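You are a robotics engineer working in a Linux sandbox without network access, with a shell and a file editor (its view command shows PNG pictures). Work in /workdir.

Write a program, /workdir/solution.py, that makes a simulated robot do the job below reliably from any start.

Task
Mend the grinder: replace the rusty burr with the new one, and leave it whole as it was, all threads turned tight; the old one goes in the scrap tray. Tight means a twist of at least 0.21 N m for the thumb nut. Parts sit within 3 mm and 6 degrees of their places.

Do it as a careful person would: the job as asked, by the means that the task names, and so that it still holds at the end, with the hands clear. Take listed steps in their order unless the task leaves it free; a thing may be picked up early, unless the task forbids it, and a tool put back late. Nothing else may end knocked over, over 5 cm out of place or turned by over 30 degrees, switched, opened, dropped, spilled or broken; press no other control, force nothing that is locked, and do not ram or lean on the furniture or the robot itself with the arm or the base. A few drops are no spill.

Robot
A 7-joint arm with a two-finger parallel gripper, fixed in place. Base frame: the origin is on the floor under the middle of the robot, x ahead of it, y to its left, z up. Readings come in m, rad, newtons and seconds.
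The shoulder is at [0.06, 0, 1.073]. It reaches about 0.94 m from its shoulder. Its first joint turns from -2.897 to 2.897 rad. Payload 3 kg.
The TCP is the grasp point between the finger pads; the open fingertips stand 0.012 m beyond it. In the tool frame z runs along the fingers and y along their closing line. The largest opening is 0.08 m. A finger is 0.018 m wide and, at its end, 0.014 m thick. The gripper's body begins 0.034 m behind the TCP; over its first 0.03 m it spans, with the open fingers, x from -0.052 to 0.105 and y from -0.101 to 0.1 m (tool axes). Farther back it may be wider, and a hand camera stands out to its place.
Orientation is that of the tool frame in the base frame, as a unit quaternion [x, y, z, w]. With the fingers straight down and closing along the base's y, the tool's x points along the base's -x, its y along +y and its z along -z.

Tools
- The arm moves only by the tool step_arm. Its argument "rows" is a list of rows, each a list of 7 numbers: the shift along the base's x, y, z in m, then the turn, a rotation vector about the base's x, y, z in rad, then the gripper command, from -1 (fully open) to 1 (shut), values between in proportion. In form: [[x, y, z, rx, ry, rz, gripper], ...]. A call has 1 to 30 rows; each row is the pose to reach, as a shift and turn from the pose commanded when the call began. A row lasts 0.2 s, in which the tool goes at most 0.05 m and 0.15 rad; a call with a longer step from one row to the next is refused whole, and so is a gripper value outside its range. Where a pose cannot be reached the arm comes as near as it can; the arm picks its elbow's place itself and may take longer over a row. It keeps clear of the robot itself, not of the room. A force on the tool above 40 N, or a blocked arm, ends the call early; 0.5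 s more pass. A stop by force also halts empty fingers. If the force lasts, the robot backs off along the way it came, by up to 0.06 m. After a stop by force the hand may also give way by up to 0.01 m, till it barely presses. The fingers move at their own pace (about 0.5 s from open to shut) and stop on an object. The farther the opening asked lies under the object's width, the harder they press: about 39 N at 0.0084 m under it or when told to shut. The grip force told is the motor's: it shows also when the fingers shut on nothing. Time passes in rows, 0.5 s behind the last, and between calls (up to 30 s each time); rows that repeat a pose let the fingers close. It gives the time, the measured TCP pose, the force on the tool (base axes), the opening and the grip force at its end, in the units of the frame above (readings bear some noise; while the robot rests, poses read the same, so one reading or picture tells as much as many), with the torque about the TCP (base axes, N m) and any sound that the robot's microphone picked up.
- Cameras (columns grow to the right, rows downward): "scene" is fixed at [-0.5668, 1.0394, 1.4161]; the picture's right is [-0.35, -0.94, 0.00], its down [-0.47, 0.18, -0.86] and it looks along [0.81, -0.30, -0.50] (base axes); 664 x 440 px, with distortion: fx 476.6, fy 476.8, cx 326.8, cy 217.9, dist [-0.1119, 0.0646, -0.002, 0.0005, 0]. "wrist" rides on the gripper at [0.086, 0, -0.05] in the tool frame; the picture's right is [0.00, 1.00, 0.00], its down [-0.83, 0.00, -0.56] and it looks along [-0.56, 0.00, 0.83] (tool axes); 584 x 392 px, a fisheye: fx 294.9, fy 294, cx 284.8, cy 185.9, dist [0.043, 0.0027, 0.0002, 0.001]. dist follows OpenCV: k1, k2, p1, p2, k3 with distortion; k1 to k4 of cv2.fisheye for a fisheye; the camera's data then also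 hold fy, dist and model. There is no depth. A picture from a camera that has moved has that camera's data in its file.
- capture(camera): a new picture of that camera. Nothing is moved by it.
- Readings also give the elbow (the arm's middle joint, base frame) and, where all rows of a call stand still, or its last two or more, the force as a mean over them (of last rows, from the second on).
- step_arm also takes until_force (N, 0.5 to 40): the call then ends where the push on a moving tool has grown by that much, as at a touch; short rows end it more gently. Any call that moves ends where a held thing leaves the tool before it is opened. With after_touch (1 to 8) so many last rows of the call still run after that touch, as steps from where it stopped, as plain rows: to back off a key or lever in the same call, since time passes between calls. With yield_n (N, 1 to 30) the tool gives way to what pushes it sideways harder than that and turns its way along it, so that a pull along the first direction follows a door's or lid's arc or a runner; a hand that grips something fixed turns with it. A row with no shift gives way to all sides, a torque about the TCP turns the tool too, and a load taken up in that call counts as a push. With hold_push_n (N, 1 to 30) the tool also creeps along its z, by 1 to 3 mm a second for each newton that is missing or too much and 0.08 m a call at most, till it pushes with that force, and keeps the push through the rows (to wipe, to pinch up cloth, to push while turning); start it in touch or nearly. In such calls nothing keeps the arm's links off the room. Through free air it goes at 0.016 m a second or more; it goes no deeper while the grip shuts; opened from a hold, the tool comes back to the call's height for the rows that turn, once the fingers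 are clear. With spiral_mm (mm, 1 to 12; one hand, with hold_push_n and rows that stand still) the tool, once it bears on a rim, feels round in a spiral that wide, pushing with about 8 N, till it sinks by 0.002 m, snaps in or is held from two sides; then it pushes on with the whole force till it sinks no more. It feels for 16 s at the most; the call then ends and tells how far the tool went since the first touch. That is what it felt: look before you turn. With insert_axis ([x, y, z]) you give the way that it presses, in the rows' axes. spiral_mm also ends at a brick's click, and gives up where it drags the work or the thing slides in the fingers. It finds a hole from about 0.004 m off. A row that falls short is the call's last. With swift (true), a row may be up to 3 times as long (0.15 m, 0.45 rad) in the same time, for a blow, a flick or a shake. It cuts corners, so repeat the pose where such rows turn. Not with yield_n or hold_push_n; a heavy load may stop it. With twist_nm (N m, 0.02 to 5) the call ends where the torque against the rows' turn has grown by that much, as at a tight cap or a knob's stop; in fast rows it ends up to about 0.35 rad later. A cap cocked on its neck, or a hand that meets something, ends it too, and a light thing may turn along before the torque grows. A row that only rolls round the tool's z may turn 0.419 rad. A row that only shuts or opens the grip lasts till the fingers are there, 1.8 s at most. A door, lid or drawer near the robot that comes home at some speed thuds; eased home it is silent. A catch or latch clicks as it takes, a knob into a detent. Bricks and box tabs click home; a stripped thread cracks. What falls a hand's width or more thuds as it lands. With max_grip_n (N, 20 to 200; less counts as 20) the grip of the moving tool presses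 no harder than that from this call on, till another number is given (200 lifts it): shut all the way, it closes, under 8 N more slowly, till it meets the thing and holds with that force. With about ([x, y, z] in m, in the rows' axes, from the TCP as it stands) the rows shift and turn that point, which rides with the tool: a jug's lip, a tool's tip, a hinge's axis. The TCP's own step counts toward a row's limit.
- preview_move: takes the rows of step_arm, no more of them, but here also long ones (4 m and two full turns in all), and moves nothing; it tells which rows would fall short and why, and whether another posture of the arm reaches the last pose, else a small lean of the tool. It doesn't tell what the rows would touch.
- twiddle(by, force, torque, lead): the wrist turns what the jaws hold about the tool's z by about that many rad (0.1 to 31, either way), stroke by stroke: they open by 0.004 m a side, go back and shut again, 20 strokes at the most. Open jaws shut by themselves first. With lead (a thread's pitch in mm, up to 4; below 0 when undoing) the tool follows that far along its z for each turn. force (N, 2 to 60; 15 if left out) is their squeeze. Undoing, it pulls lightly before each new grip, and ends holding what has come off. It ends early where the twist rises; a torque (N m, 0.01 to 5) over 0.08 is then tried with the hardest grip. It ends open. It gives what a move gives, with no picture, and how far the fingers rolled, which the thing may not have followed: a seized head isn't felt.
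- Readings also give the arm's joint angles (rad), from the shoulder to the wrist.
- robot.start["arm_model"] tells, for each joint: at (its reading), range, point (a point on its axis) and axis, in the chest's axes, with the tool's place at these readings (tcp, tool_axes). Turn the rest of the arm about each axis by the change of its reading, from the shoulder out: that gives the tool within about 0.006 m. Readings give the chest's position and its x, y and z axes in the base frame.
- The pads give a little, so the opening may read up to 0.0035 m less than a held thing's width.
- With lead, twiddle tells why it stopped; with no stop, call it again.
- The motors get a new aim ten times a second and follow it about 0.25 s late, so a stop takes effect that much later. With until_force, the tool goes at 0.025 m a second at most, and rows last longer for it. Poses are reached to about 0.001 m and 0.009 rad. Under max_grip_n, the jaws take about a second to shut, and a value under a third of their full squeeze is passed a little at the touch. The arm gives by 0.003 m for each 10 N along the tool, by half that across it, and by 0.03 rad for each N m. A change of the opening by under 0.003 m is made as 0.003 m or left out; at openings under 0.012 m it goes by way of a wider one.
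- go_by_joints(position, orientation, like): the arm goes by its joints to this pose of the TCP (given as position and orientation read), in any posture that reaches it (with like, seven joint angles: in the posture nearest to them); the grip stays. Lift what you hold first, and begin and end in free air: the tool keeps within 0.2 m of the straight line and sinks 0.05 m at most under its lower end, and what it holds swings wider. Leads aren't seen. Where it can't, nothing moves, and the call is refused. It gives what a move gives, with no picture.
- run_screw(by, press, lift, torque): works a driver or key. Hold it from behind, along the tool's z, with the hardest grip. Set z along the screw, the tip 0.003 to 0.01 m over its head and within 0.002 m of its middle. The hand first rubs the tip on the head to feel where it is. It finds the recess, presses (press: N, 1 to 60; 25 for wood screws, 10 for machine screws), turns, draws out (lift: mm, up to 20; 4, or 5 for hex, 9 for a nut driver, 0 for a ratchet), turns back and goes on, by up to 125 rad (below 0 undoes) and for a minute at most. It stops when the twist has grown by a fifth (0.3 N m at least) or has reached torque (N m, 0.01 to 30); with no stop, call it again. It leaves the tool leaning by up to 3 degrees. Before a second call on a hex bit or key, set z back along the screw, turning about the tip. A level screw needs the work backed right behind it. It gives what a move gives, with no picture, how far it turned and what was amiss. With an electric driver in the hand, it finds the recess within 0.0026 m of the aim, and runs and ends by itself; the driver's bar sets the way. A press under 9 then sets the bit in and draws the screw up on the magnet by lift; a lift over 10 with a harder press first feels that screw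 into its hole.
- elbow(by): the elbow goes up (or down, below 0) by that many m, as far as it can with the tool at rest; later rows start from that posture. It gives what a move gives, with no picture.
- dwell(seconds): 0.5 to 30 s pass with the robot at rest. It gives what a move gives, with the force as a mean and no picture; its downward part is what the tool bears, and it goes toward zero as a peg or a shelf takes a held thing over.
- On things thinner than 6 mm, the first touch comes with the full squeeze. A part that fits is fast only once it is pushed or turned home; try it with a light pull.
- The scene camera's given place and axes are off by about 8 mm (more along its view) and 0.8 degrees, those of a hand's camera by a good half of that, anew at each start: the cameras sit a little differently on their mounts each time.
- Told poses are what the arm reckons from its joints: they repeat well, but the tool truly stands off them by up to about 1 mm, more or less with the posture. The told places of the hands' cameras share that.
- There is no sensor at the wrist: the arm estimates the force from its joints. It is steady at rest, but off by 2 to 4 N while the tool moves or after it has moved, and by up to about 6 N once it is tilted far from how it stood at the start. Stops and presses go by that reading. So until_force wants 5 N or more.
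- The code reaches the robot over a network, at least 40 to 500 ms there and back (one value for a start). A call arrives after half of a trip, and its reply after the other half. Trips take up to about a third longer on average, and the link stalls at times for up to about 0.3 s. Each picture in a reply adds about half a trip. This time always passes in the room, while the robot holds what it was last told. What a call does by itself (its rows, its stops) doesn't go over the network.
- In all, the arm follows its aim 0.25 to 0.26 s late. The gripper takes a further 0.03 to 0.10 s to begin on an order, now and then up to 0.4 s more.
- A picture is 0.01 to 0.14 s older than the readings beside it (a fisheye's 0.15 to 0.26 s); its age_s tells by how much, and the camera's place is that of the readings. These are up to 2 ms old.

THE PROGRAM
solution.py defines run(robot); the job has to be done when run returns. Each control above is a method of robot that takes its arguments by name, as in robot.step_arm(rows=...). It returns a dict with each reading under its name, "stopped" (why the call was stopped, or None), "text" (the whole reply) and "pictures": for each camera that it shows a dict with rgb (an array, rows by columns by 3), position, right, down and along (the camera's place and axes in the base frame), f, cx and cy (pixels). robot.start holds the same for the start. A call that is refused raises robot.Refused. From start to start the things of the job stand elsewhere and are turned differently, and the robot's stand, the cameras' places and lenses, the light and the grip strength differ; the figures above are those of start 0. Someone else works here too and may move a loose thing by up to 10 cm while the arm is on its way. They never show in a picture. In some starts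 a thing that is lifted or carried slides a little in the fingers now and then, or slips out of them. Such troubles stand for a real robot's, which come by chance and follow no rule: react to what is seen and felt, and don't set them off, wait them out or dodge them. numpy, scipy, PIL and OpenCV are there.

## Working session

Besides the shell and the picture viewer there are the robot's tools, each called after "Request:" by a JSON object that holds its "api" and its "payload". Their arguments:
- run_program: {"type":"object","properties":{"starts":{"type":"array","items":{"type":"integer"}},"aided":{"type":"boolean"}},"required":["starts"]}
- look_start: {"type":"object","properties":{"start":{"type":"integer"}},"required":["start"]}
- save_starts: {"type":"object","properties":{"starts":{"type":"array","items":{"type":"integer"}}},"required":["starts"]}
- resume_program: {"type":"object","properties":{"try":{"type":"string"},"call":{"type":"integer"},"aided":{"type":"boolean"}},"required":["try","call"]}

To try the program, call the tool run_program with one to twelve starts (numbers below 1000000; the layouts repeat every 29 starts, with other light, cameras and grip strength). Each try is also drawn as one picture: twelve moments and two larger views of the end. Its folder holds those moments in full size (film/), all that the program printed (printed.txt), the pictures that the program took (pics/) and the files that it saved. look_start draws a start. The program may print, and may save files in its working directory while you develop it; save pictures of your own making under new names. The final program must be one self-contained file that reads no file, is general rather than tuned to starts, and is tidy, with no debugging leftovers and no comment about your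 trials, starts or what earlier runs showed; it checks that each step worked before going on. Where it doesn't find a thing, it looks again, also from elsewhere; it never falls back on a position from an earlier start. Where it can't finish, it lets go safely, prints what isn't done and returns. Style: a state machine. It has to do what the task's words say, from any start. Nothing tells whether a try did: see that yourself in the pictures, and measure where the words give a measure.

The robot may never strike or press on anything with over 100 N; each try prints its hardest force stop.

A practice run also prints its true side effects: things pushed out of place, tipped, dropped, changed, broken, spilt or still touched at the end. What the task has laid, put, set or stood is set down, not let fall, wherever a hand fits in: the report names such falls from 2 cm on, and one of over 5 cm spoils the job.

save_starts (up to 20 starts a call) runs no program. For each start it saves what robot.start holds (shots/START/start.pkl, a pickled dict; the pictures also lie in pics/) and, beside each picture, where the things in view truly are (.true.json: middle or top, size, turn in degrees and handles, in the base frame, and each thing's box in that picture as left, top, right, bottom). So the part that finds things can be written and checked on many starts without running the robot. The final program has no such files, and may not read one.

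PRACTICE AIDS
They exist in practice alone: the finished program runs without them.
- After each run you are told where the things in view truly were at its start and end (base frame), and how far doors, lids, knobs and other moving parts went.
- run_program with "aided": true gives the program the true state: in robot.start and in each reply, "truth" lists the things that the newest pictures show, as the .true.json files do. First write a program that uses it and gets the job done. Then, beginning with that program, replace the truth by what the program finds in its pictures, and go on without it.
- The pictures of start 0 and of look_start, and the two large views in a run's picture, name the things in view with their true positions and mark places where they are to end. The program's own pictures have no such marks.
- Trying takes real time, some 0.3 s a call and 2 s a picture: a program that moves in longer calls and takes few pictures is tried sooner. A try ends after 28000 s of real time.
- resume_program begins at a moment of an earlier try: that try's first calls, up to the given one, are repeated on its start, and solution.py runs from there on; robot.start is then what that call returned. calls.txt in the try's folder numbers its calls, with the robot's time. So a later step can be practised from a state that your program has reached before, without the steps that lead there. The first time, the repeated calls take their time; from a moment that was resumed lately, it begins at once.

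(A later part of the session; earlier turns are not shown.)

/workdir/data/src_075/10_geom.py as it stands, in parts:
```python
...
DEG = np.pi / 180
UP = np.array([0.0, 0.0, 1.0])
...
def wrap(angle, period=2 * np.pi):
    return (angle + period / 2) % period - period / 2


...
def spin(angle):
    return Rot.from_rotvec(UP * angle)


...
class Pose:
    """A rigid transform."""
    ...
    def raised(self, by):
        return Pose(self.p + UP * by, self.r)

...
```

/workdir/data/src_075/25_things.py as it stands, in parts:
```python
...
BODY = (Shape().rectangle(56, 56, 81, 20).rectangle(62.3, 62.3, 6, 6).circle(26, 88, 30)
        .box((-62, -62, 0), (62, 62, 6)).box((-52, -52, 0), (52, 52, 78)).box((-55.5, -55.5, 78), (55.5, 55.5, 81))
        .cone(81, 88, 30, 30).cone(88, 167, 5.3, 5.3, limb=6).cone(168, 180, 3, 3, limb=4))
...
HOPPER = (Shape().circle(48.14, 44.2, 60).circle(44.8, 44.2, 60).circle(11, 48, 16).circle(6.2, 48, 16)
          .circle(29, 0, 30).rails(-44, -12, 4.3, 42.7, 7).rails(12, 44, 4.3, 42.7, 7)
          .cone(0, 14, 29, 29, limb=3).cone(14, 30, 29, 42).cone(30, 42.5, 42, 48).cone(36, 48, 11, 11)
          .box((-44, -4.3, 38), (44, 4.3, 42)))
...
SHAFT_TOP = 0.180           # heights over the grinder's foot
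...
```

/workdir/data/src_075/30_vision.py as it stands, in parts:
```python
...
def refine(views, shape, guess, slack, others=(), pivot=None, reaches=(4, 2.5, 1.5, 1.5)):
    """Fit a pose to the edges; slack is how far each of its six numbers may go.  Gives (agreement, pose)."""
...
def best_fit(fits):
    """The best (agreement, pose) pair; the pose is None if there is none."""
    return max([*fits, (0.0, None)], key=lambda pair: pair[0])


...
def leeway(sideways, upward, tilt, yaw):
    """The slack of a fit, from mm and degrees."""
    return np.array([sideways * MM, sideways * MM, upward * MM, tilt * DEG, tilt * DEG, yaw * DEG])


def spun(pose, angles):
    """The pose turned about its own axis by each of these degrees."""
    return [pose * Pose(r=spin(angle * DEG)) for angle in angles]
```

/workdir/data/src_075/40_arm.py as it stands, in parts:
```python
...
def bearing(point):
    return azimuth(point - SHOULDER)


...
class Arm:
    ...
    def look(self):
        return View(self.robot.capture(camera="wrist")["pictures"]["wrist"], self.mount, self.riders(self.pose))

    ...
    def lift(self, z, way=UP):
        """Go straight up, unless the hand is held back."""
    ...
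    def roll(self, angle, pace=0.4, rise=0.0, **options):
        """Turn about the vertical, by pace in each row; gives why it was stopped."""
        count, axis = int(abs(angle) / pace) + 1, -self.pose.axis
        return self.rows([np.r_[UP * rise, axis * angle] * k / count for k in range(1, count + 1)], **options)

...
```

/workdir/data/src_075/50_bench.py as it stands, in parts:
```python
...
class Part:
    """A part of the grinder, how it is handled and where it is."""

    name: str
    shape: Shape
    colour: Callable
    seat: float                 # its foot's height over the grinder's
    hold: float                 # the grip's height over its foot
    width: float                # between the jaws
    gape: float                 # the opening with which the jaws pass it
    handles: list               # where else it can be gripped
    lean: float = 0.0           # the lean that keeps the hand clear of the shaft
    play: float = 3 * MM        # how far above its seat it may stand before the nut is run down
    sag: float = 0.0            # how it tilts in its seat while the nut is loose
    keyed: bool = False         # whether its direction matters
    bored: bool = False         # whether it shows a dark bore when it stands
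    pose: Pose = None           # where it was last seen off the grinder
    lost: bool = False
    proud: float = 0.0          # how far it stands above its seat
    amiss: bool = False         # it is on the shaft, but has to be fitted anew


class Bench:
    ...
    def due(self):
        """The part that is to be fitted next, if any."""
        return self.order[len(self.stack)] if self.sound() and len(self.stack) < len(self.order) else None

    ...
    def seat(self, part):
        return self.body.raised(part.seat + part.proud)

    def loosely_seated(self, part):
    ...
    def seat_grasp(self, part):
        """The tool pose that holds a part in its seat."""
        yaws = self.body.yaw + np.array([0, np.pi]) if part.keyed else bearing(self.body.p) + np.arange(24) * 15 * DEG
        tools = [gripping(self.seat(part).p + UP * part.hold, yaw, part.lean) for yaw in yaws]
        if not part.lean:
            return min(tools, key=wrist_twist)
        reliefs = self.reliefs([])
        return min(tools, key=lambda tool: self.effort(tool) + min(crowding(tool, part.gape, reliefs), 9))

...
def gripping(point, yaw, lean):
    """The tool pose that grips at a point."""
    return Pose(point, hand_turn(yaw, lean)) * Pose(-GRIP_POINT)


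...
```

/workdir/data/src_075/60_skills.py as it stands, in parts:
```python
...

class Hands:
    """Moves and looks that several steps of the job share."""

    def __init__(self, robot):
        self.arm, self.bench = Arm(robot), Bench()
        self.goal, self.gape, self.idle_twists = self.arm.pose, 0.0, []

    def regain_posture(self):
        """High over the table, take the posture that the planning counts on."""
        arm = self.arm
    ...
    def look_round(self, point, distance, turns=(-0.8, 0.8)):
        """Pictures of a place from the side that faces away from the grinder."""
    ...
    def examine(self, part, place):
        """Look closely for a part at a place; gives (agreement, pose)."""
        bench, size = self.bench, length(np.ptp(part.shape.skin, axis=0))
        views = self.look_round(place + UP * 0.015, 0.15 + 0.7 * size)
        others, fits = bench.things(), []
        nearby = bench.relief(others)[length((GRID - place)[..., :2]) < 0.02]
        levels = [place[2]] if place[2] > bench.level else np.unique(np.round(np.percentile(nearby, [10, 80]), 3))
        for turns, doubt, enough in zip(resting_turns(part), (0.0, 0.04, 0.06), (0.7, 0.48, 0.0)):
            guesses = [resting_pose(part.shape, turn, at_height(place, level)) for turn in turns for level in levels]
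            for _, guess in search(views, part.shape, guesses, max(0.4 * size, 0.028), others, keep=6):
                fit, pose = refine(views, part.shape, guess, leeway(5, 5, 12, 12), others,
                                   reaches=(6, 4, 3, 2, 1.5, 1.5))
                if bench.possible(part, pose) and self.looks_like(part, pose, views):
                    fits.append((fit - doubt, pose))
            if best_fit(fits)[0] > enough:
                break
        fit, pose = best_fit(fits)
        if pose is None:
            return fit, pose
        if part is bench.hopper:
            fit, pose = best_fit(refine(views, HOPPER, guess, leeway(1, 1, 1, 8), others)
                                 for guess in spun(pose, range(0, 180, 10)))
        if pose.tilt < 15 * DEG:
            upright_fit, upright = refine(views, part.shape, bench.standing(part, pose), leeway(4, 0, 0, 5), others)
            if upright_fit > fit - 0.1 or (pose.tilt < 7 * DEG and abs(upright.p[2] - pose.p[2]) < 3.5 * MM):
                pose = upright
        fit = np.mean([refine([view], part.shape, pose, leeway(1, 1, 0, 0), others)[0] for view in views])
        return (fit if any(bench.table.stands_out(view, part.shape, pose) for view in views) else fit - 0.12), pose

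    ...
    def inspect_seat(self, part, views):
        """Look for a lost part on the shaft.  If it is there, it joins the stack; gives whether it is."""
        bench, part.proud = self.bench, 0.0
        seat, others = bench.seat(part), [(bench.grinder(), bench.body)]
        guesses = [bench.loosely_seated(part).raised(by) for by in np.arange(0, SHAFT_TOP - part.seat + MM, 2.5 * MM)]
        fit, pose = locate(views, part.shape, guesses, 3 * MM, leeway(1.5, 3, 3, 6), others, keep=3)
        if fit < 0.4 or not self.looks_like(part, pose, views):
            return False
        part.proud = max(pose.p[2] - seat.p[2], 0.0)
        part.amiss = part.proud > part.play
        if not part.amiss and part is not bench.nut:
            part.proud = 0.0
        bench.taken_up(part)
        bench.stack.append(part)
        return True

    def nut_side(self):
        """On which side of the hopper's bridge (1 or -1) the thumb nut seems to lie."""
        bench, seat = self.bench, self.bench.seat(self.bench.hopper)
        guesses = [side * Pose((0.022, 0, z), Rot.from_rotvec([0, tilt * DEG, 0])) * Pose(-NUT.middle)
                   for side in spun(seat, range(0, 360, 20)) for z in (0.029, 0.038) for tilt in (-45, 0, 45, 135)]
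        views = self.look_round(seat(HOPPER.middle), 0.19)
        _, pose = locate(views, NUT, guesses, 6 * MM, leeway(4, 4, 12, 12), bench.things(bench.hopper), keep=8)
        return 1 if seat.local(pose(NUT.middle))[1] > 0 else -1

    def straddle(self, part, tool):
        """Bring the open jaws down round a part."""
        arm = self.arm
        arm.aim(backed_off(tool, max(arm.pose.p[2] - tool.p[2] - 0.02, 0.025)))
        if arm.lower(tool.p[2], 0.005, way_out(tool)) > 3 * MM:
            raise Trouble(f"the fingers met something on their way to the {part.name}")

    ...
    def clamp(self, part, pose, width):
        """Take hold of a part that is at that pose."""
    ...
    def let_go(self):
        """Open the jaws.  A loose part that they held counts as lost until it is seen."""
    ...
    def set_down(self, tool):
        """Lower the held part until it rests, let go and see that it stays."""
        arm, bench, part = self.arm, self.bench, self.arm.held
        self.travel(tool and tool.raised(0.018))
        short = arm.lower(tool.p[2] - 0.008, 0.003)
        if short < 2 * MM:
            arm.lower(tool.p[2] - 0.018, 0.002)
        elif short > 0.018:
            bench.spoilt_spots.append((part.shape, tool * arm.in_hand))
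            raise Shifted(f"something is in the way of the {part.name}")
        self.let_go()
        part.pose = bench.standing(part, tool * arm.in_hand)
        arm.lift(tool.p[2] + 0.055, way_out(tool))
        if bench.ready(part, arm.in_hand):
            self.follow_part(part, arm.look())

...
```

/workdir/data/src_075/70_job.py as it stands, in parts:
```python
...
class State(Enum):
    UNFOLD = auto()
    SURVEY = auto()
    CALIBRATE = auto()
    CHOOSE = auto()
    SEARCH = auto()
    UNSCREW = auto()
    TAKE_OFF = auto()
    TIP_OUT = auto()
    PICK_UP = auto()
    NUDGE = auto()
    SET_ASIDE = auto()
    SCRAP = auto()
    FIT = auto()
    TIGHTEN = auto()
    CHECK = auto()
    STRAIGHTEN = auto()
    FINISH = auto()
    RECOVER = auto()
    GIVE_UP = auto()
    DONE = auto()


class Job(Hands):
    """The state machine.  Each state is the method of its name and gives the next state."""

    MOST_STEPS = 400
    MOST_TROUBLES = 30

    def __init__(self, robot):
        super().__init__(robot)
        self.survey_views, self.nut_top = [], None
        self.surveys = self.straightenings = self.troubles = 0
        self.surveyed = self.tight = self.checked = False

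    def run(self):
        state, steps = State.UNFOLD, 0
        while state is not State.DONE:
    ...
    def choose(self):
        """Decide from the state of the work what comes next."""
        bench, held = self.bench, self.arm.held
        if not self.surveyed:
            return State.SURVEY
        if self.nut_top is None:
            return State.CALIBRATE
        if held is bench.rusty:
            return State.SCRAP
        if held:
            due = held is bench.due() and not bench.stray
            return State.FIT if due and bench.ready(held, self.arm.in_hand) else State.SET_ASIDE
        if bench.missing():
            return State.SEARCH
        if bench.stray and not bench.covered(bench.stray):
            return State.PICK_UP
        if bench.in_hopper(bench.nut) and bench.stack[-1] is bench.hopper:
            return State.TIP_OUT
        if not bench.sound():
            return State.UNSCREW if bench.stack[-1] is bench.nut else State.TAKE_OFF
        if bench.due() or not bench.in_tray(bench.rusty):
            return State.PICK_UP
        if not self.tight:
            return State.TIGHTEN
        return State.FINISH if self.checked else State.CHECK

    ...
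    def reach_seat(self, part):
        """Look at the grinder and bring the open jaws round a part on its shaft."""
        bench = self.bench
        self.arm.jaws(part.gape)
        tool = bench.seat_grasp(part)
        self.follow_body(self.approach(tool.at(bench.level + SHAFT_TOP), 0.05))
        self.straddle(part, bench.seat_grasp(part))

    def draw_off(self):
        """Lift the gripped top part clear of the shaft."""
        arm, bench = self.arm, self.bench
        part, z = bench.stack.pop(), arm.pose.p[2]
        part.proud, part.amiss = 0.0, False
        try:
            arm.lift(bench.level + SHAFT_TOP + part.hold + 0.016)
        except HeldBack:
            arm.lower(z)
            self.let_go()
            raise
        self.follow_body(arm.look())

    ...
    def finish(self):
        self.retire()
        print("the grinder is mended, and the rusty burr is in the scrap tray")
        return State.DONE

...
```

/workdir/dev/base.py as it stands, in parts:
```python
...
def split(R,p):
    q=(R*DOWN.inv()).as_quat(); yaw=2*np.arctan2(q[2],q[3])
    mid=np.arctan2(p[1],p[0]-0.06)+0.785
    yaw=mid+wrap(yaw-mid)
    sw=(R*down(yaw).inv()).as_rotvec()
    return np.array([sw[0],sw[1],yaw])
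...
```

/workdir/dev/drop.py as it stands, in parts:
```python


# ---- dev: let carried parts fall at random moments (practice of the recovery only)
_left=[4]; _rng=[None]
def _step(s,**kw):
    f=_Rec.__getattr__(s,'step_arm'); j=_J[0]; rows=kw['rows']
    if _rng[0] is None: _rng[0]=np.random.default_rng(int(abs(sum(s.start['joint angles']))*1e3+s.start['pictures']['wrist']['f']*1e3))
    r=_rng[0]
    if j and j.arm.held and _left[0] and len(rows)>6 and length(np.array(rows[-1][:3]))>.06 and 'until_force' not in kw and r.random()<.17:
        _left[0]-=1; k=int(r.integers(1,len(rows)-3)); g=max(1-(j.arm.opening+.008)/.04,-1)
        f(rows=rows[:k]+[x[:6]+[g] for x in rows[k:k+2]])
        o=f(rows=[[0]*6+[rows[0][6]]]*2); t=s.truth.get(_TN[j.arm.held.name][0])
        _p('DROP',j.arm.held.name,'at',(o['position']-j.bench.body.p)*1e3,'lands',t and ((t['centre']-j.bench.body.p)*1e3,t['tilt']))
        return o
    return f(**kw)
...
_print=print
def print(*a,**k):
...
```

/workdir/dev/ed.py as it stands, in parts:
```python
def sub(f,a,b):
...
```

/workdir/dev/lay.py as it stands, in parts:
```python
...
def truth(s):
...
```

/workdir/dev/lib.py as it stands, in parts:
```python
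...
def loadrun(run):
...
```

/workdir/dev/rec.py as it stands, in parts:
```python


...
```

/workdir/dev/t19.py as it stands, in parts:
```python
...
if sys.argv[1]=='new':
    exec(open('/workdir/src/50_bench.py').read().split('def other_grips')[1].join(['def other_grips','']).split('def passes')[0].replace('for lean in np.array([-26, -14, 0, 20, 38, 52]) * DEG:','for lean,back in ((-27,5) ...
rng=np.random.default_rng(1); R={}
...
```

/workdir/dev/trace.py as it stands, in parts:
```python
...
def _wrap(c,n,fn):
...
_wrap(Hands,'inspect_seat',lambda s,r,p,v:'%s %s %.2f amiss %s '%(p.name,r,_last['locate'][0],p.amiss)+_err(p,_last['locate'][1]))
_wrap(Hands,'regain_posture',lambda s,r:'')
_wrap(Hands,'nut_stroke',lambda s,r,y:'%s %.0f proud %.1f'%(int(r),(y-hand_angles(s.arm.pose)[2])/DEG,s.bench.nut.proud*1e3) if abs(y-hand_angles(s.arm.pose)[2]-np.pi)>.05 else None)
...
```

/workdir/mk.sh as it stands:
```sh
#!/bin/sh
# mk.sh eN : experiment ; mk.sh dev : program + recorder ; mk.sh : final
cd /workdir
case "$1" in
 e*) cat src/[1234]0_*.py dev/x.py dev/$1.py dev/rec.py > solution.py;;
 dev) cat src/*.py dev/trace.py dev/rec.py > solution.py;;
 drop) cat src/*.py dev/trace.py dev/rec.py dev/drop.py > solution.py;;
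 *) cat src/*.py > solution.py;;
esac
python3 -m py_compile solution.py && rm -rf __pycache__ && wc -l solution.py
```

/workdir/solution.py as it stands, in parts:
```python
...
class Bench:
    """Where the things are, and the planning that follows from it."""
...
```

```bash
cd /workdir && cat > /tmp/e.py <<'E'
exec(open('/workdir/dev/ed.py').read())
sub('src/50_bench.py','''    amiss: bool = False ''','''    skew: float = 0.0           # how far it is turned in its seat
    amiss: bool = False ''')
sub('src/50_bench.py','''        return self.body.raised(part.seat + part.proud)
''','''        return self.body * Pose(UP * (part.seat + part.proud), spin(part.skew))
''')
sub('src/50_bench.py','''        yaws = self.body.yaw + np.array([0, np.pi]) if part.keyed else bearing(self.body.p) + np.arange(24) * 15 * DEG
        tools = [gripping(self.seat(part).p + UP * part.hold, yaw, part.lean) for yaw in yaws]
''','''        seat = self.seat(part)
        yaws = seat.yaw + np.array([0, np.pi]) if part.keyed else bearing(seat.p) + np.arange(24) * 15 * DEG
        tools = [gripping(seat.p + UP * part.hold, yaw, part.lean) for yaw in yaws]
''')
sub('src/60_skills.py','''class Hands:
''','''def locate_bridge(views, pose, others):
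    """Turn the hopper's pose until its bridge lies as it is seen; gives (agreement, pose)."""
    return best_fit(refine(views, HOPPER, guess, leeway(1, 1, 1, 8), others) for guess in spun(pose, range(0, 180, 6)))


class Hands:
''')
sub('src/60_skills.py','''            fit, pose = best_fit(refine(views, HOPPER, guess, leeway(1, 1, 1, 8), others)
                                 for guess in spun(pose, range(0, 180, 10)))
''','''            fit, pose = locate_bridge(views, pose, others)
''')
sub('src/60_skills.py','''        bench.stack.append(part)
        return True
''','''        bench.stack.append(part)
        if part is bench.hopper:
            self.follow_skew(views, pose)
        return True

    def follow_skew(self, views, guess):
        """See how far the hopper is turned in its seat."""
        body = self.bench.body
        _, pose = locate_bridge(views, guess, [(BODY, body)])
        self.bench.hopper.skew = wrap(2 * ((pose or guess).yaw - body.yaw)) / 2

    def leave_seat(self, part):
        """Let go of a part on the shaft and draw back; gives pictures of it."""
        arm, bench = self.arm, self.bench
        self.let_go()
        arm.lift(bench.level + SHAFT_TOP + 0.045)
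        return [arm.look()] + self.look_round(bench.seat(part).p + UP * 0.02, 0.17, (0.0,))
''')
sub('src/70_job.py','''        self.let_go()
        arm.lift(bench.level + SHAFT_TOP + 0.045)
        self.inspect_seat(part, [arm.look()] + self.look_round(bench.seat(part).p + UP * 0.02, 0.17, (0.0,)))
        return State.CHOOSE
''','''        self.inspect_seat(part, self.leave_seat(part))
        return State.CHOOSE

    def align(self):
        """Turn the hopper in its seat until its bridge lies as it did."""
        bench, hopper = self.bench, self.bench.hopper
        self.alignments += 1
        self.reach_seat(hopper)
        self.clamp(hopper, bench.seat(hopper), hopper.width)
        self.arm.roll(-hopper.skew, 0.1)
        self.follow_skew(self.leave_seat(hopper), bench.seat(hopper))
        return State.CHOOSE
''')
sub('src/70_job.py','''    FIT = auto()
''','''    FIT = auto()
    ALIGN = auto()
''')
sub('src/70_job.py','self.surveys = self.straightenings =','self.surveys = self.alignments = self.straightenings =')
sub('src/70_job.py','part.proud, part.amiss = 0.0, False','part.proud, part.skew, part.amiss = 0.0, 0.0, False')
sub('src/70_job.py','''        if bench.due() or not''','''        if bench.stack and abs(bench.stack[-1].skew) > 3 * DEG:
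            return State.ALIGN
        if bench.due() or not''')
E
ls src; python3 /tmp/e.py; cat > /tmp/b.py <<'E'
exec(open('/workdir/dev/lib.py').read())
from multiprocessing import Pool
def one(r):
    out=[]
    try:
        tr=open(r+'/trace.txt').read(); V=loadrun(r.split('/')[-1])
    except Exception as e: return []
    for m in re.finditer(r'#(\d+) inspect_seat hopper True',tr):
        c=int(m.group(1)); b=re.findall(r'follow_body \S+ \[(.*?)\] (\S+)',tr[:m.start()])
        if not b: continue
        body=Pose(np.array(b[-1][0].split(),float)*1e-3,spin(float(b[-1][1])*DEG))
        vs=[V[i] for i in sorted(k for k in V if k<=c)[-2:]]
        t=time.process_time(); fit,p=locate_bridge(vs,body.raised(.108)*Pose(r=spin(np.random.rand()*3)),[(BODY,body)]); t=time.process_time()-t
        T=vs[-1].truth
        out.append((r.split('/')[-1],round(fit,2),round(wrap(2*(p.yaw-body.yaw))/2/DEG,1),round(wrap(2*(T['bean hopper']['yaw']-T['hand grinder body']['yaw'])*DEG)/2/DEG) if T else None,round(t,1)))
    return out
with Pool(6) as P:
    for o in P.imap(one,sorted(x for x in glob.glob('/workdir/runs/0[67]*_start*'))):
        for x in o: print(*x)
E
nproc; OMP_NUM_THREADS=1 python3 /tmp/b.py
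```

```text
10_geom.py
20_shapes.py
25_things.py
30_vision.py
35_site.py
40_arm.py
50_bench.py
60_skills.py
70_job.py
2
065_start115 0.82 0.5 1 1.2
065_start123 0.81 0.3 1 1.2
068_start115 0.8 -0.0 1 1.2
068_start120 0.85 -0.5 -1 1.2
068_start124 0.82 -0.6 0 1.2
068_start144 0.81 0.3 1 1.2
069_start115 0.82 0.2 1 1.2
069_start124 0.83 -0.0 0 1.3
069_start145 0.82 -0.4 0 1.3
069_start173 0.83 -0.3 0 1.2
070_start146 0.73 0.5 0 1.2
070_start147 0.81 0.2 0 1.2
070_start148 0.79 -0.3 0 1.2
070_start149 0.84 -0.2 0 1.2
070_start150 0.77 -1.2 -1 1.2
070_start151 0.85 0.1 0 1.2
070_start153 0.8 -0.1 0 1.2
070_start154 0.8 -0.2 -1 1.2
070_start155 0.81 -0.3 -1 1.2
070_start156 0.83 -0.4 0 1.1
070_start157 0.82 0.0 0 1.2
072_start158 0.79 -0.5 -1 1.2
072_start158 0.85 -0.4 -1 1.2
072_start159 0.84 0.4 1 1.2
072_start160 0.82 -0.8 -1 1.2
072_start161 0.84 -0.2 0 1.2
072_start161 0.82 -0.4 0 1.2
072_start163 0.8 0.3 0 1.2
072_start163 0.81 -0.1 0 1.2
072_start163 0.82 0.6 0 1.1
072_start163 0.82 0.5 0 1.1
072_start163 0.81 0.3 0 1.1
072_start163 0.81 0.3 0 1.1
072_start163 0.82 0.3 0 1.2
072_start163 0.81 0.4 0 1.2
072_start163 0.81 0.4 0 1.1
072_start163 0.78 0.1 0 1.1
072_start164 0.82 -0.1 0 1.2
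072_start165 0.79 -0.5 -1 1.2
072_start166 0.82 -0.5 0 1.2
072_start167 0.84 -0.2 0 1.2
072_start168 0.85 0.5 1 1.2
072_start168 0.83 0.2 1 1.1
072_start168 0.83 -0.4 0 1.1
072_start168 0.84 0.6 1 1.1
072_start168 0.82 0.3 1 1.1
072_start168 0.84 0.1 0 1.2
072_start169 0.81 -0.2 0 1.2
```

```bash
cd /workdir && cat > /tmp/e.py <<'E'
exec(open('/workdir/dev/ed.py').read())
sub('src/70_job.py','''        if bench.stack and abs(bench.stack[-1].skew) > 3 * DEG:
''','''        if bench.due() is bench.crank and abs(bench.hopper.skew) > 3 * DEG and self.alignments < self.MOST_ALIGNMENTS:
''')
sub('src/70_job.py','''    MOST_TROUBLES = 30
''','''    MOST_TROUBLES = 30
    MOST_ALIGNMENTS = 6
''')
sub('src/70_job.py','''        print("the grinder is mended, and the rusty burr is in the scrap tray")
''','''        if abs(self.bench.hopper.skew) > 6 * DEG:
            print("not done: bring the hopper in line")
        else:
            print("the grinder is mended, and the rusty burr is in the scrap tray")
''')
sub('dev/trace.py',"_wrap(Hands,'regain_posture'","_wrap(Hands,'follow_skew',lambda s,r,*a:'%.1f true %s'%(s.bench.hopper.skew/DEG,[s.arm.robot.truth.get(n,{}).get('yaw') for n in('hand grinder body','bean hopper')]))\n_wrap(Hands,'regain_posture'")
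sub('mk.sh',' drop)',' skew) cat src/*.py dev/trace.py dev/rec.py dev/skew.py > solution.py;;\n drop)')
E
python3 /tmp/e.py; cat > dev/skew.py <<'E'


# ---- dev: seat the hopper askew on purpose (practice of the alignment only)
_seating=Bench.seating
def _askew(s,part,in_hand):
    t=_seating(s,part,in_hand)
    if part is not s.hopper: return t
    a=[7,-12,35,-60,85][int(abs(s.body.p[0])*100+.5)%5]*DEG
    return min((Pose(s.body.p,spin(a+k))*Pose(-s.body.p)*t for k in(0,np.pi)),key=wrist_twist)
Bench.seating=_askew
E
./mk.sh skew; awk 'length>120' src/*
```

```text
2215 solution.py
```

Request:
{"api": "run_program", "payload": {"starts": [128,131,132,133,137], "aided": true}}

```text
start 128: the simulator could not run this start; take another

start 131: the simulator could not run this start; take another

start 132: the simulator could not run this start; take another

start 133: the simulator could not run this start; take another

start 137: the simulator could not run this start; take another
```

```bash
cd /workdir; df -h /workdir /tmp | cat; free -m; du -sh runs; ls -dt runs/* | head -7; ls -la runs/078* 2>/dev/null | head -20; ps aux --sort=-%mem | head -6 | cut -c1-160; mkdir -p /tmp/imp && cd /tmp/imp && python3 -c "
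import runpy; g=runpy.run_path('/workdir/solution.py'); print('imports ok', 'run' in g)"
```

```text
Filesystem      Size  Used Avail Use% Mounted on
/dev/vda        252G   15G   68G  18% /
/dev/vda        252G   15G   68G  18% /
               total        used        free      shared  buff/cache   available
Mem:            3984         385        3231          13         620        3599
Swap:              0           0           0
13G	runs
runs/078_start133
runs/078_start128
runs/078_start132
runs/078_start131
runs/078_start137
runs/077_start139
runs/077_start137
runs/078_start128:
total 132
drwxr-xr-x   4 agent agent   4096 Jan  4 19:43 .
drwxr-xr-x 227 agent agent  12288 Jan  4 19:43 ..
drwxr-xr-x   2 agent agent   4096 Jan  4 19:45 .link
drwxr-xr-x   2 agent agent   4096 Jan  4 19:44 pics
-rw-r--r--   1 agent agent      0 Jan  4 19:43 printed.txt
-rw-r--r--   1 agent agent 105255 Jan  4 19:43 solution.py
-rw-r--r--   1 agent agent    424 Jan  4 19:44 trace.txt

runs/078_start131:
total 132
drwxr-xr-x   4 agent agent   4096 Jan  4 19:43 .
drwxr-xr-x 227 agent agent  12288 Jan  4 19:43 ..
drwxr-xr-x   2 agent agent   4096 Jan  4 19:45 .link
drwxr-xr-x   2 agent agent   4096 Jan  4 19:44 pics
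-rw-r--r--   1 agent agent      0 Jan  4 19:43 printed.txt
-rw-r--r--   1 agent agent 105255 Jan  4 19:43 solution.py
-rw-r--r--   1 agent agent    421 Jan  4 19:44 trace.txt

USER       PID %CPU %MEM    VSZ   RSS TTY      STAT START   TIME COMMAND
root         1  0.4  0.3  67668 14892 ?        S<Ll Jan03   6:30 /process_api --firecracker-init --addr 0.0.0.0:2024 --max-ws-buffer-size 32768 --block-local-co
agent    15456  0.0  0.1   7112  4236 ?        R    19:45   0:00 ps aux --sort=-%mem
agent      629  0.0  0.0   6228  3672 ?        Ss   Jan03   0:00 bash /dev/fd/3
agent    15458  0.0  0.0   7696  3412 ?        S    19:45   0:00 cut -c1-160
imports ok True
```

```bash
cd /workdir && for r in runs/078*; do echo $r; cat $r/trace.txt; cat $r/printed.txt; ls $r/pics | tail -1; done
```

```text
runs/078_start128
#2 regain_posture 
#2 unfold == done t 4
#18 survey 0.78 [510.8 639.6 720. ] -3.7 | err [-7.2 -1.4  0. ] 0.3
#43 feel_nut_top 0.9057
#43 calibrate 0.76 [518.8 640.2 718.7] -3.8 | err [ 0.8 -0.8 -1.3] 0.2 mount [-3.6 -0.   2.8 -4.3 -2.7  6.1]
#50 examine new burr 0.68 [610.2 385.9 741.7] tilt 0.0 | err [-0.8 -1.1 -1.3] tilt 0
#50 search == done t 86
#54 follow_body 0.77 [518.1 640.3 718.7] -3.8 | err [ 0.1 -0.7 -1.3] 0.2
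068_wrist.png
runs/078_start131
#1 regain_posture 
#1 unfold == done t 4
#17 survey 0.80 [255.1 518.7 723.4] -4.8 | err [3.1 1.7 3.4] 0.2
#42 feel_nut_top 0.9067
#42 calibrate 0.77 [252.1 516.8 719.7] -4.6 | err [ 0.1 -0.2 -0.3] 0.4 mount [ 0.5 -3.6 -0.5 -2.3 10.5 -2.8]
#49 examine new burr 0.67 [622.4 335.8 742.7] tilt 0.0 | err [ 0.4 -0.2 -0.3] tilt 0
#49 search == done t 94
#53 follow_body 0.70 [251.8 516.8 719.7] -4.6 | err [-0.2 -0.2 -0.3] 0.4
067_wrist.png
runs/078_start132
#2 regain_posture 
#2 unfold == done t 4
#18 survey 0.77 [551.5  -0.9 726. ] -98.0 | err [ 3.5 -5.9  6. ] 0.0
#43 feel_nut_top 0.9068
#43 calibrate 0.70 [548.4   3.1 719.8] -97.6 | err [ 0.4 -1.9 -0.2] 0.4 mount [3.7 2.5 8.4 4.2 0.5 4.4]
#50 examine new burr 0.72 [ 570.4 -217.4  742.8] tilt 0.0 | err [-0.6 -2.4 -0.2] tilt 0
#50 search == done t 93
#54 follow_body 0.69 [548.2   3.2 719.8] -97.3 | err [ 0.2 -1.8 -0.2] 0.7
068_wrist.png
runs/078_start133
#1 regain_posture 
#1 unfold == done t 4
#17 survey 0.82 [302.8 616.6 719.3] -31.3 | err [-2.2  1.6 -0.7] -0.3
#42 feel_nut_top 0.9073
#42 calibrate 0.75 [304.9 615.2 720.3] -30.6 | err [-0.1  0.2  0.3] 0.4 mount [-3.9 -0.6 -1.2 -3.9  3.4 -1.9]
#49 examine new burr 0.73 [521.  561.5 743.3] tilt 0.0 | err [0.  0.5 0.3] tilt 0
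#49 search == done t 86
#53 follow_body 0.67 [304.7 615.4 720.3] -30.7 | err [-0.3  0.4  0.3] 0.3
066_wrist.png
runs/078_start137
#1 regain_posture 
#1 unfold == done t 3
#17 survey 0.71 [505.9 591.6 715.7] 23.4 | err [ 3.9  5.6 -4.3] -0.6
#42 feel_nut_top 0.9073
#42 calibrate 0.72 [501.8 586.4 720.3] 24.2 | err [-0.2  0.4  0.3] 0.2 mount [-6.1 -4.5 -7.8 -4.   6.   0.5]
#49 examine new burr 0.74 [575.5 484.3 735.3] tilt 0.0 | err [0.5 0.3 0.3] tilt 0
#49 search == done t 92
#53 follow_body 0.72 [501.7 586.5 720.3] 24.0 | err [-0.3  0.5  0.3] 0.0
067_wrist.png
```

Request:
{"api": "run_program", "payload": {"starts": [140,141,142,143,174], "aided": true}}

```text
start 140: the program ran to its end; ended at 982 s after 487 calls; force stops 0; side effects: none; picture: runs/079_start140/film.png
truly, at the start (base frame, m): hand grinder body middle [0.428, 0.625, 0.81], turned -47.0 degrees; new burr middle [0.516, 0.352, 0.743], turned 168.0 degrees; ring burr middle [0.428, 0.625, 0.82], turned -47.0 degrees; bean hopper middle [0.428, 0.625, 0.852], turned -47.0 degrees; grinder crank middle [0.458, 0.594, 0.895], turned -47.0 degrees; thumb nut middle [0.428, 0.625, 0.898], turned -47.0 degrees; mill scrap top [0.189, 0.74, 0.724], turned -80.0 degrees
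truly, at the end (base frame, m): hand grinder body middle [0.428, 0.625, 0.81], turned -47.0 degrees; ring burr middle [0.429, 0.625, 0.82], turned -139.0 degrees; bean hopper middle [0.429, 0.626, 0.852], turned -48.0 degrees; grinder crank middle [0.457, 0.594, 0.895], turned -48.0 degrees; thumb nut middle [0.428, 0.625, 0.898], turned 179.0 degrees; rusty burr middle [0.189, 0.739, 0.739], turned -12.0 degrees; mill scrap top [0.189, 0.74, 0.724], turned -80.0 degrees
the thumb nut is tight at 0.35 N m
the grinder is mended, and the rusty burr is in the scrap tray

start 141: the program ran to its end; ended at 970 s after 450 calls; force stops 0; side effects: none; picture: runs/079_start141/film.png
truly, at the start (base frame, m): hand grinder body middle [0.272, 0.659, 0.81], turned -37.0 degrees; new burr middle [0.13, 0.712, 0.735], turned 108.0 degrees; ring burr middle [0.272, 0.659, 0.82], turned -37.0 degrees; bean hopper middle [0.272, 0.659, 0.852], turned -37.0 degrees; grinder crank middle [0.306, 0.633, 0.895], turned -37.0 degrees; thumb nut middle [0.272, 0.659, 0.898], turned -37.0 degrees; rusty burr middle [0.272, 0.659, 0.819], turned -37.0 degrees; mill scrap top [0.023, 0.775, 0.724], turned -39.0 degrees
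truly, at the end (base frame, m): hand grinder body middle [0.272, 0.659, 0.81], turned -37.0 degrees; ring burr middle [0.271, 0.659, 0.82], turned -22.0 degrees; bean hopper middle [0.271, 0.659, 0.852], turned -37.0 degrees; grinder crank middle [0.305, 0.632, 0.895], turned -39.0 degrees; thumb nut middle [0.272, 0.659, 0.898], turned 21.0 degrees; rusty burr middle [0.02, 0.773, 0.739], turned 26.0 degrees; mill scrap top [0.023, 0.775, 0.724], turned -39.0 degrees
the thumb nut is tight at 0.45 N m
the grinder is mended, and the rusty burr is in the scrap tray

start 142: the program ran to its end; ended at 973 s after 431 calls; force stops 0; side effects: none; picture: runs/079_start142/film.png
truly, at the start (base frame, m): hand grinder body middle [0.398, 0.419, 0.81], turned 30.0 degrees; new burr middle [0.604, 0.439, 0.74], turned 122.0 degrees; ring burr middle [0.398, 0.419, 0.82], turned 30.0 degrees; bean hopper middle [0.398, 0.419, 0.852], turned 30.0 degrees; grinder crank middle [0.435, 0.441, 0.895], turned 30.0 degrees; thumb nut middle [0.398, 0.419, 0.898], turned 30.0 degrees; rusty burr middle [0.398, 0.419, 0.819], turned 30.0 degrees; mill scrap top [0.301, 0.635, 0.724], turned -24.0 degrees
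truly, at the end (base frame, m): hand grinder body middle [0.398, 0.419, 0.81], turned 30.0 degrees; new burr middle [0.398, 0.419, 0.819], turned -140.0 degrees; ring burr middle [0.398, 0.42, 0.82], turned 31.0 degrees; bean hopper middle [0.397, 0.42, 0.852], turned 30.0 degrees; grinder crank middle [0.434, 0.441, 0.895], turned 30.0 degrees; thumb nut middle [0.398, 0.419, 0.898], turned 93.0 degrees; rusty burr middle [0.296, 0.633, 0.739], turned -179.0 degrees; mill scrap top [0.301, 0.635, 0.724], turned -24.0 degrees; scrap tray middle [0.301, 0.635, 0.734], turned -24.0 degrees
the thumb nut is tight at 0.50 N m
the grinder is mended, and the rusty burr is in the scrap tray

start 143: the program ran to its end; ended at 1022 s after 472 calls; force stops 0; side effects: none; picture: runs/079_start143/film.png
truly, at the start (base frame, m): hand grinder body middle [0.581, 0.153, 0.81], turned -63.0 degrees; new burr middle [0.775, 0.235, 0.735], turned 70.0 degrees; ring burr middle [0.581, 0.153, 0.82], turned -63.0 degrees; bean hopper middle [0.581, 0.153, 0.852], turned -63.0 degrees; grinder crank middle [0.6, 0.115, 0.895], turned -63.0 degrees; thumb nut middle [0.581, 0.153, 0.898], turned -63.0 degrees; rusty burr middle [0.581, 0.153, 0.819], turned -63.0 degrees; mill scrap top [0.608, 0.353, 0.724], turned -96.0 degrees
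truly, at the end (base frame, m): hand grinder body middle [0.58, 0.154, 0.81], turned -64.0 degrees; new burr middle [0.58, 0.154, 0.819], turned -33.0 degrees; ring burr middle [0.579, 0.154, 0.82], turned -78.0 degrees; bean hopper middle [0.579, 0.155, 0.852], turned -63.0 degrees; grinder crank middle [0.597, 0.115, 0.895], turned -66.0 degrees; thumb nut middle [0.58, 0.154, 0.898], turned -140.0 degrees; rusty burr middle [0.609, 0.362, 0.739], turned 74.0 degrees; mill scrap top [0.608, 0.353, 0.724], turned -96.0 degrees; scrap tray middle [0.608, 0.353, 0.734], turned -96.0 degrees
the thumb nut is tight at 0.40 N m
the thumb nut is tight at 0.49 N m
the grinder is mended, and the rusty burr is in the scrap tray

start 174: the program ran to its end; ended at 955 s after 424 calls; force stops 0; side effects: none; picture: runs/079_start174/film.png
truly, at the start (base frame, m): hand grinder body middle [0.402, 0.523, 0.81], turned -11.0 degrees; new burr middle [0.46, 0.409, 0.735], turned 167.0 degrees; ring burr middle [0.402, 0.523, 0.82], turned -11.0 degrees; bean hopper middle [0.402, 0.523, 0.852], turned -11.0 degrees; grinder crank middle [0.444, 0.515, 0.895], turned -11.0 degrees; thumb nut middle [0.402, 0.523, 0.898], turned -11.0 degrees; rusty burr middle [0.402, 0.523, 0.819], turned -11.0 degrees; mill scrap top [0.237, 0.693, 0.724], turned -72.0 degrees
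truly, at the end (base frame, m): hand grinder body middle [0.402, 0.523, 0.81], turned -11.0 degrees; new burr middle [0.401, 0.524, 0.819], turned -29.0 degrees; ring burr middle [0.402, 0.523, 0.82], turned -12.0 degrees; bean hopper middle [0.401, 0.524, 0.852], turned -11.0 degrees; grinder crank middle [0.443, 0.514, 0.895], turned -12.0 degrees; thumb nut middle [0.402, 0.523, 0.898], turned -134.0 degrees; rusty burr middle [0.236, 0.693, 0.739], turned 75.0 degrees; mill scrap top [0.237, 0.693, 0.724], turned -72.0 degrees
the thumb nut is tight at 0.37 N m
the grinder is mended, and the rusty burr is in the scrap tray
```

```bash
cd /workdir; grep -H "follow_skew\|align\|TROUBLE" runs/079*/trace.txt; cp -r src data/src_079; ./mk.sh; awk 'length>120' solution.py | wc -l; python3 -m pyflakes solution.py 2>&1 | head; sed -n 1,60p solution.py
```

```text
runs/079_start140/trace.txt:#302 follow_skew -67.7 true [-47.0, -115.0]
runs/079_start140/trace.txt:#318 follow_skew -0.8 true [-47.0, -47.0]
runs/079_start140/trace.txt:#318 align == done t 644
runs/079_start141/trace.txt:#308 follow_skew 34.0 true [-37.0, -3.0]
runs/079_start141/trace.txt:#323 follow_skew 0.3 true [-37.0, -36.0]
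runs/079_start141/trace.txt:#323 align == done t 676
runs/079_start142/trace.txt:#288 follow_skew 7.5 true [30.0, 38.0]
runs/079_start142/trace.txt:#304 follow_skew -0.4 true [30.0, 30.0]
runs/079_start142/trace.txt:#304 align == done t 642
runs/079_start143/trace.txt:#278 follow_skew -59.6 true [-64.0, -123.0]
runs/079_start143/trace.txt:#294 follow_skew 0.4 true [-64.0, -63.0]
runs/079_start143/trace.txt:#294 align == done t 621
runs/079_start174/trace.txt:#280 follow_skew 6.5 true [-11.0, -4.0]
runs/079_start174/trace.txt:#296 follow_skew -0.2 true [-11.0, -11.0]
runs/079_start174/trace.txt:#296 align == done t 637
2127 solution.py
0
python3.13: No module named pyflakes
"""Replace the rusty burr of a hand coffee grinder.

The job is a state machine (class Job).  Every part is located by fitting its
outline to pictures of the hand camera, and every step is checked by sight,
by the opening of the jaws or by the force before the next one begins.
"""
from contextlib import suppress
from dataclasses import dataclass, replace
from enum import Enum, auto
from functools import cached_property, lru_cache
from typing import Callable

import cv2
import numpy as np
from scipy import ndimage
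from scipy.spatial import ConvexHull
from scipy.spatial.transform import Rotation as Rot

MM = 0.001
DEG = np.pi / 180
UP = np.array([0.0, 0.0, 1.0])
FINGERS_DOWN = Rot.from_quat([0, 1, 0, 0])

SHOULDER = np.array([0.06, 0.0, 1.073])
UPPER_ARM, LOWER_ARM, ELBOW_OFFSET = 0.316, 0.384, 0.0825
WRIST_OFFSET, HAND_LENGTH = 0.088, 0.207
WRIST_ROLLS = np.arange(-3.4, 1.85, 0.03)   # the last joint's usable readings
WRIST_MIDDLE = 0.785        # the hand's yaw, less the arm's bearing, in the middle of the last joint's range
WRIST_SPAN = 2.55
LEFTMOST = 108 * DEG        # at a greater bearing the forearm meets the robot's mast
# joint angles that lead from behind the mast, with the hand over the shoulder, to the front
ROUND_THE_MAST = [(1.0, -0.8, 1.3, 2.2, 0.6, 1.3, 1.6), (1.45, -1.1, 0.95, 2.15, 0.3, 1.7, 1.5),
                  (2.1, -1.25, 0.6, 2.1, -0.05, 2.1, 1.6), (1.4, -1.4, 0.1, 2.2, 0.0, 2.15, 0.85),
                  (0.8, -1.15, -0.3, 2.3, 0.0, 1.95, 0.1), (0.3, -0.4, 0.0, 2.3, 0.0, 1.2, -0.8)]
FLATTEST = np.cos(58 * DEG)     # the fingers point down by at least this much
LEANS = np.array([-26, -14, 0, 20, 38, 52]) * DEG   # of the hand, tried at a part that lies awkwardly
TABLE_HEIGHT = 0.72         # nominal; it is measured by touch
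FINGERTIP = 0.0125          # beyond the TCP, with the jaws shut
GRIP_POINT = np.array([0.0, 0.0, 0.003])    # where parts are held, in the tool frame
SQUEEZE = 0.011             # how far under a thing's width the jaws are sent
BEAR_DOWN = 0.0035          # sent so much too low, the hand keeps the grinder from turning along with its nut
LENS = np.array([0.086, 0.0, -0.05])    # the hand camera in the tool frame
SIGHT = np.array([-0.56, 0.0, 0.83])
FALLEN = 40 * DEG           # a part that is tilted more has fallen over
REGRIP_COST = 3.5           # in the planning, of having to set a part down and grip it anew
TIGHT = 0.21                # N m


# ---------------------------------------------------------------- geometry

def wrap(angle, period=2 * np.pi):
    return (angle + period / 2) % period - period / 2


def heading(angle):
    return np.array([np.cos(angle), np.sin(angle), 0.0])


def azimuth(v):
    return np.arctan2(v[1], v[0])
```

```bash
cd /workdir && cat > /tmp/e.py <<'E'
exec(open('/workdir/dev/ed.py').read())
sub('src/60_skills.py','wrap(2 * ((pose or guess).yaw - body.yaw)) / 2','wrap((pose or guess).yaw - body.yaw, np.pi)')
E
python3 /tmp/e.py && ./mk.sh && rm -rf data/src_079 && cp -r src data/src_080 && grep -n "truth\|pickle\|open(\|imwrite\|trace\|debug\|dev:" solution.py | wc -l; md5sum solution.py
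```

```text
2127 solution.py
0
fb238ac25866fabf71cdd2ebf9a268e5  solution.py
```

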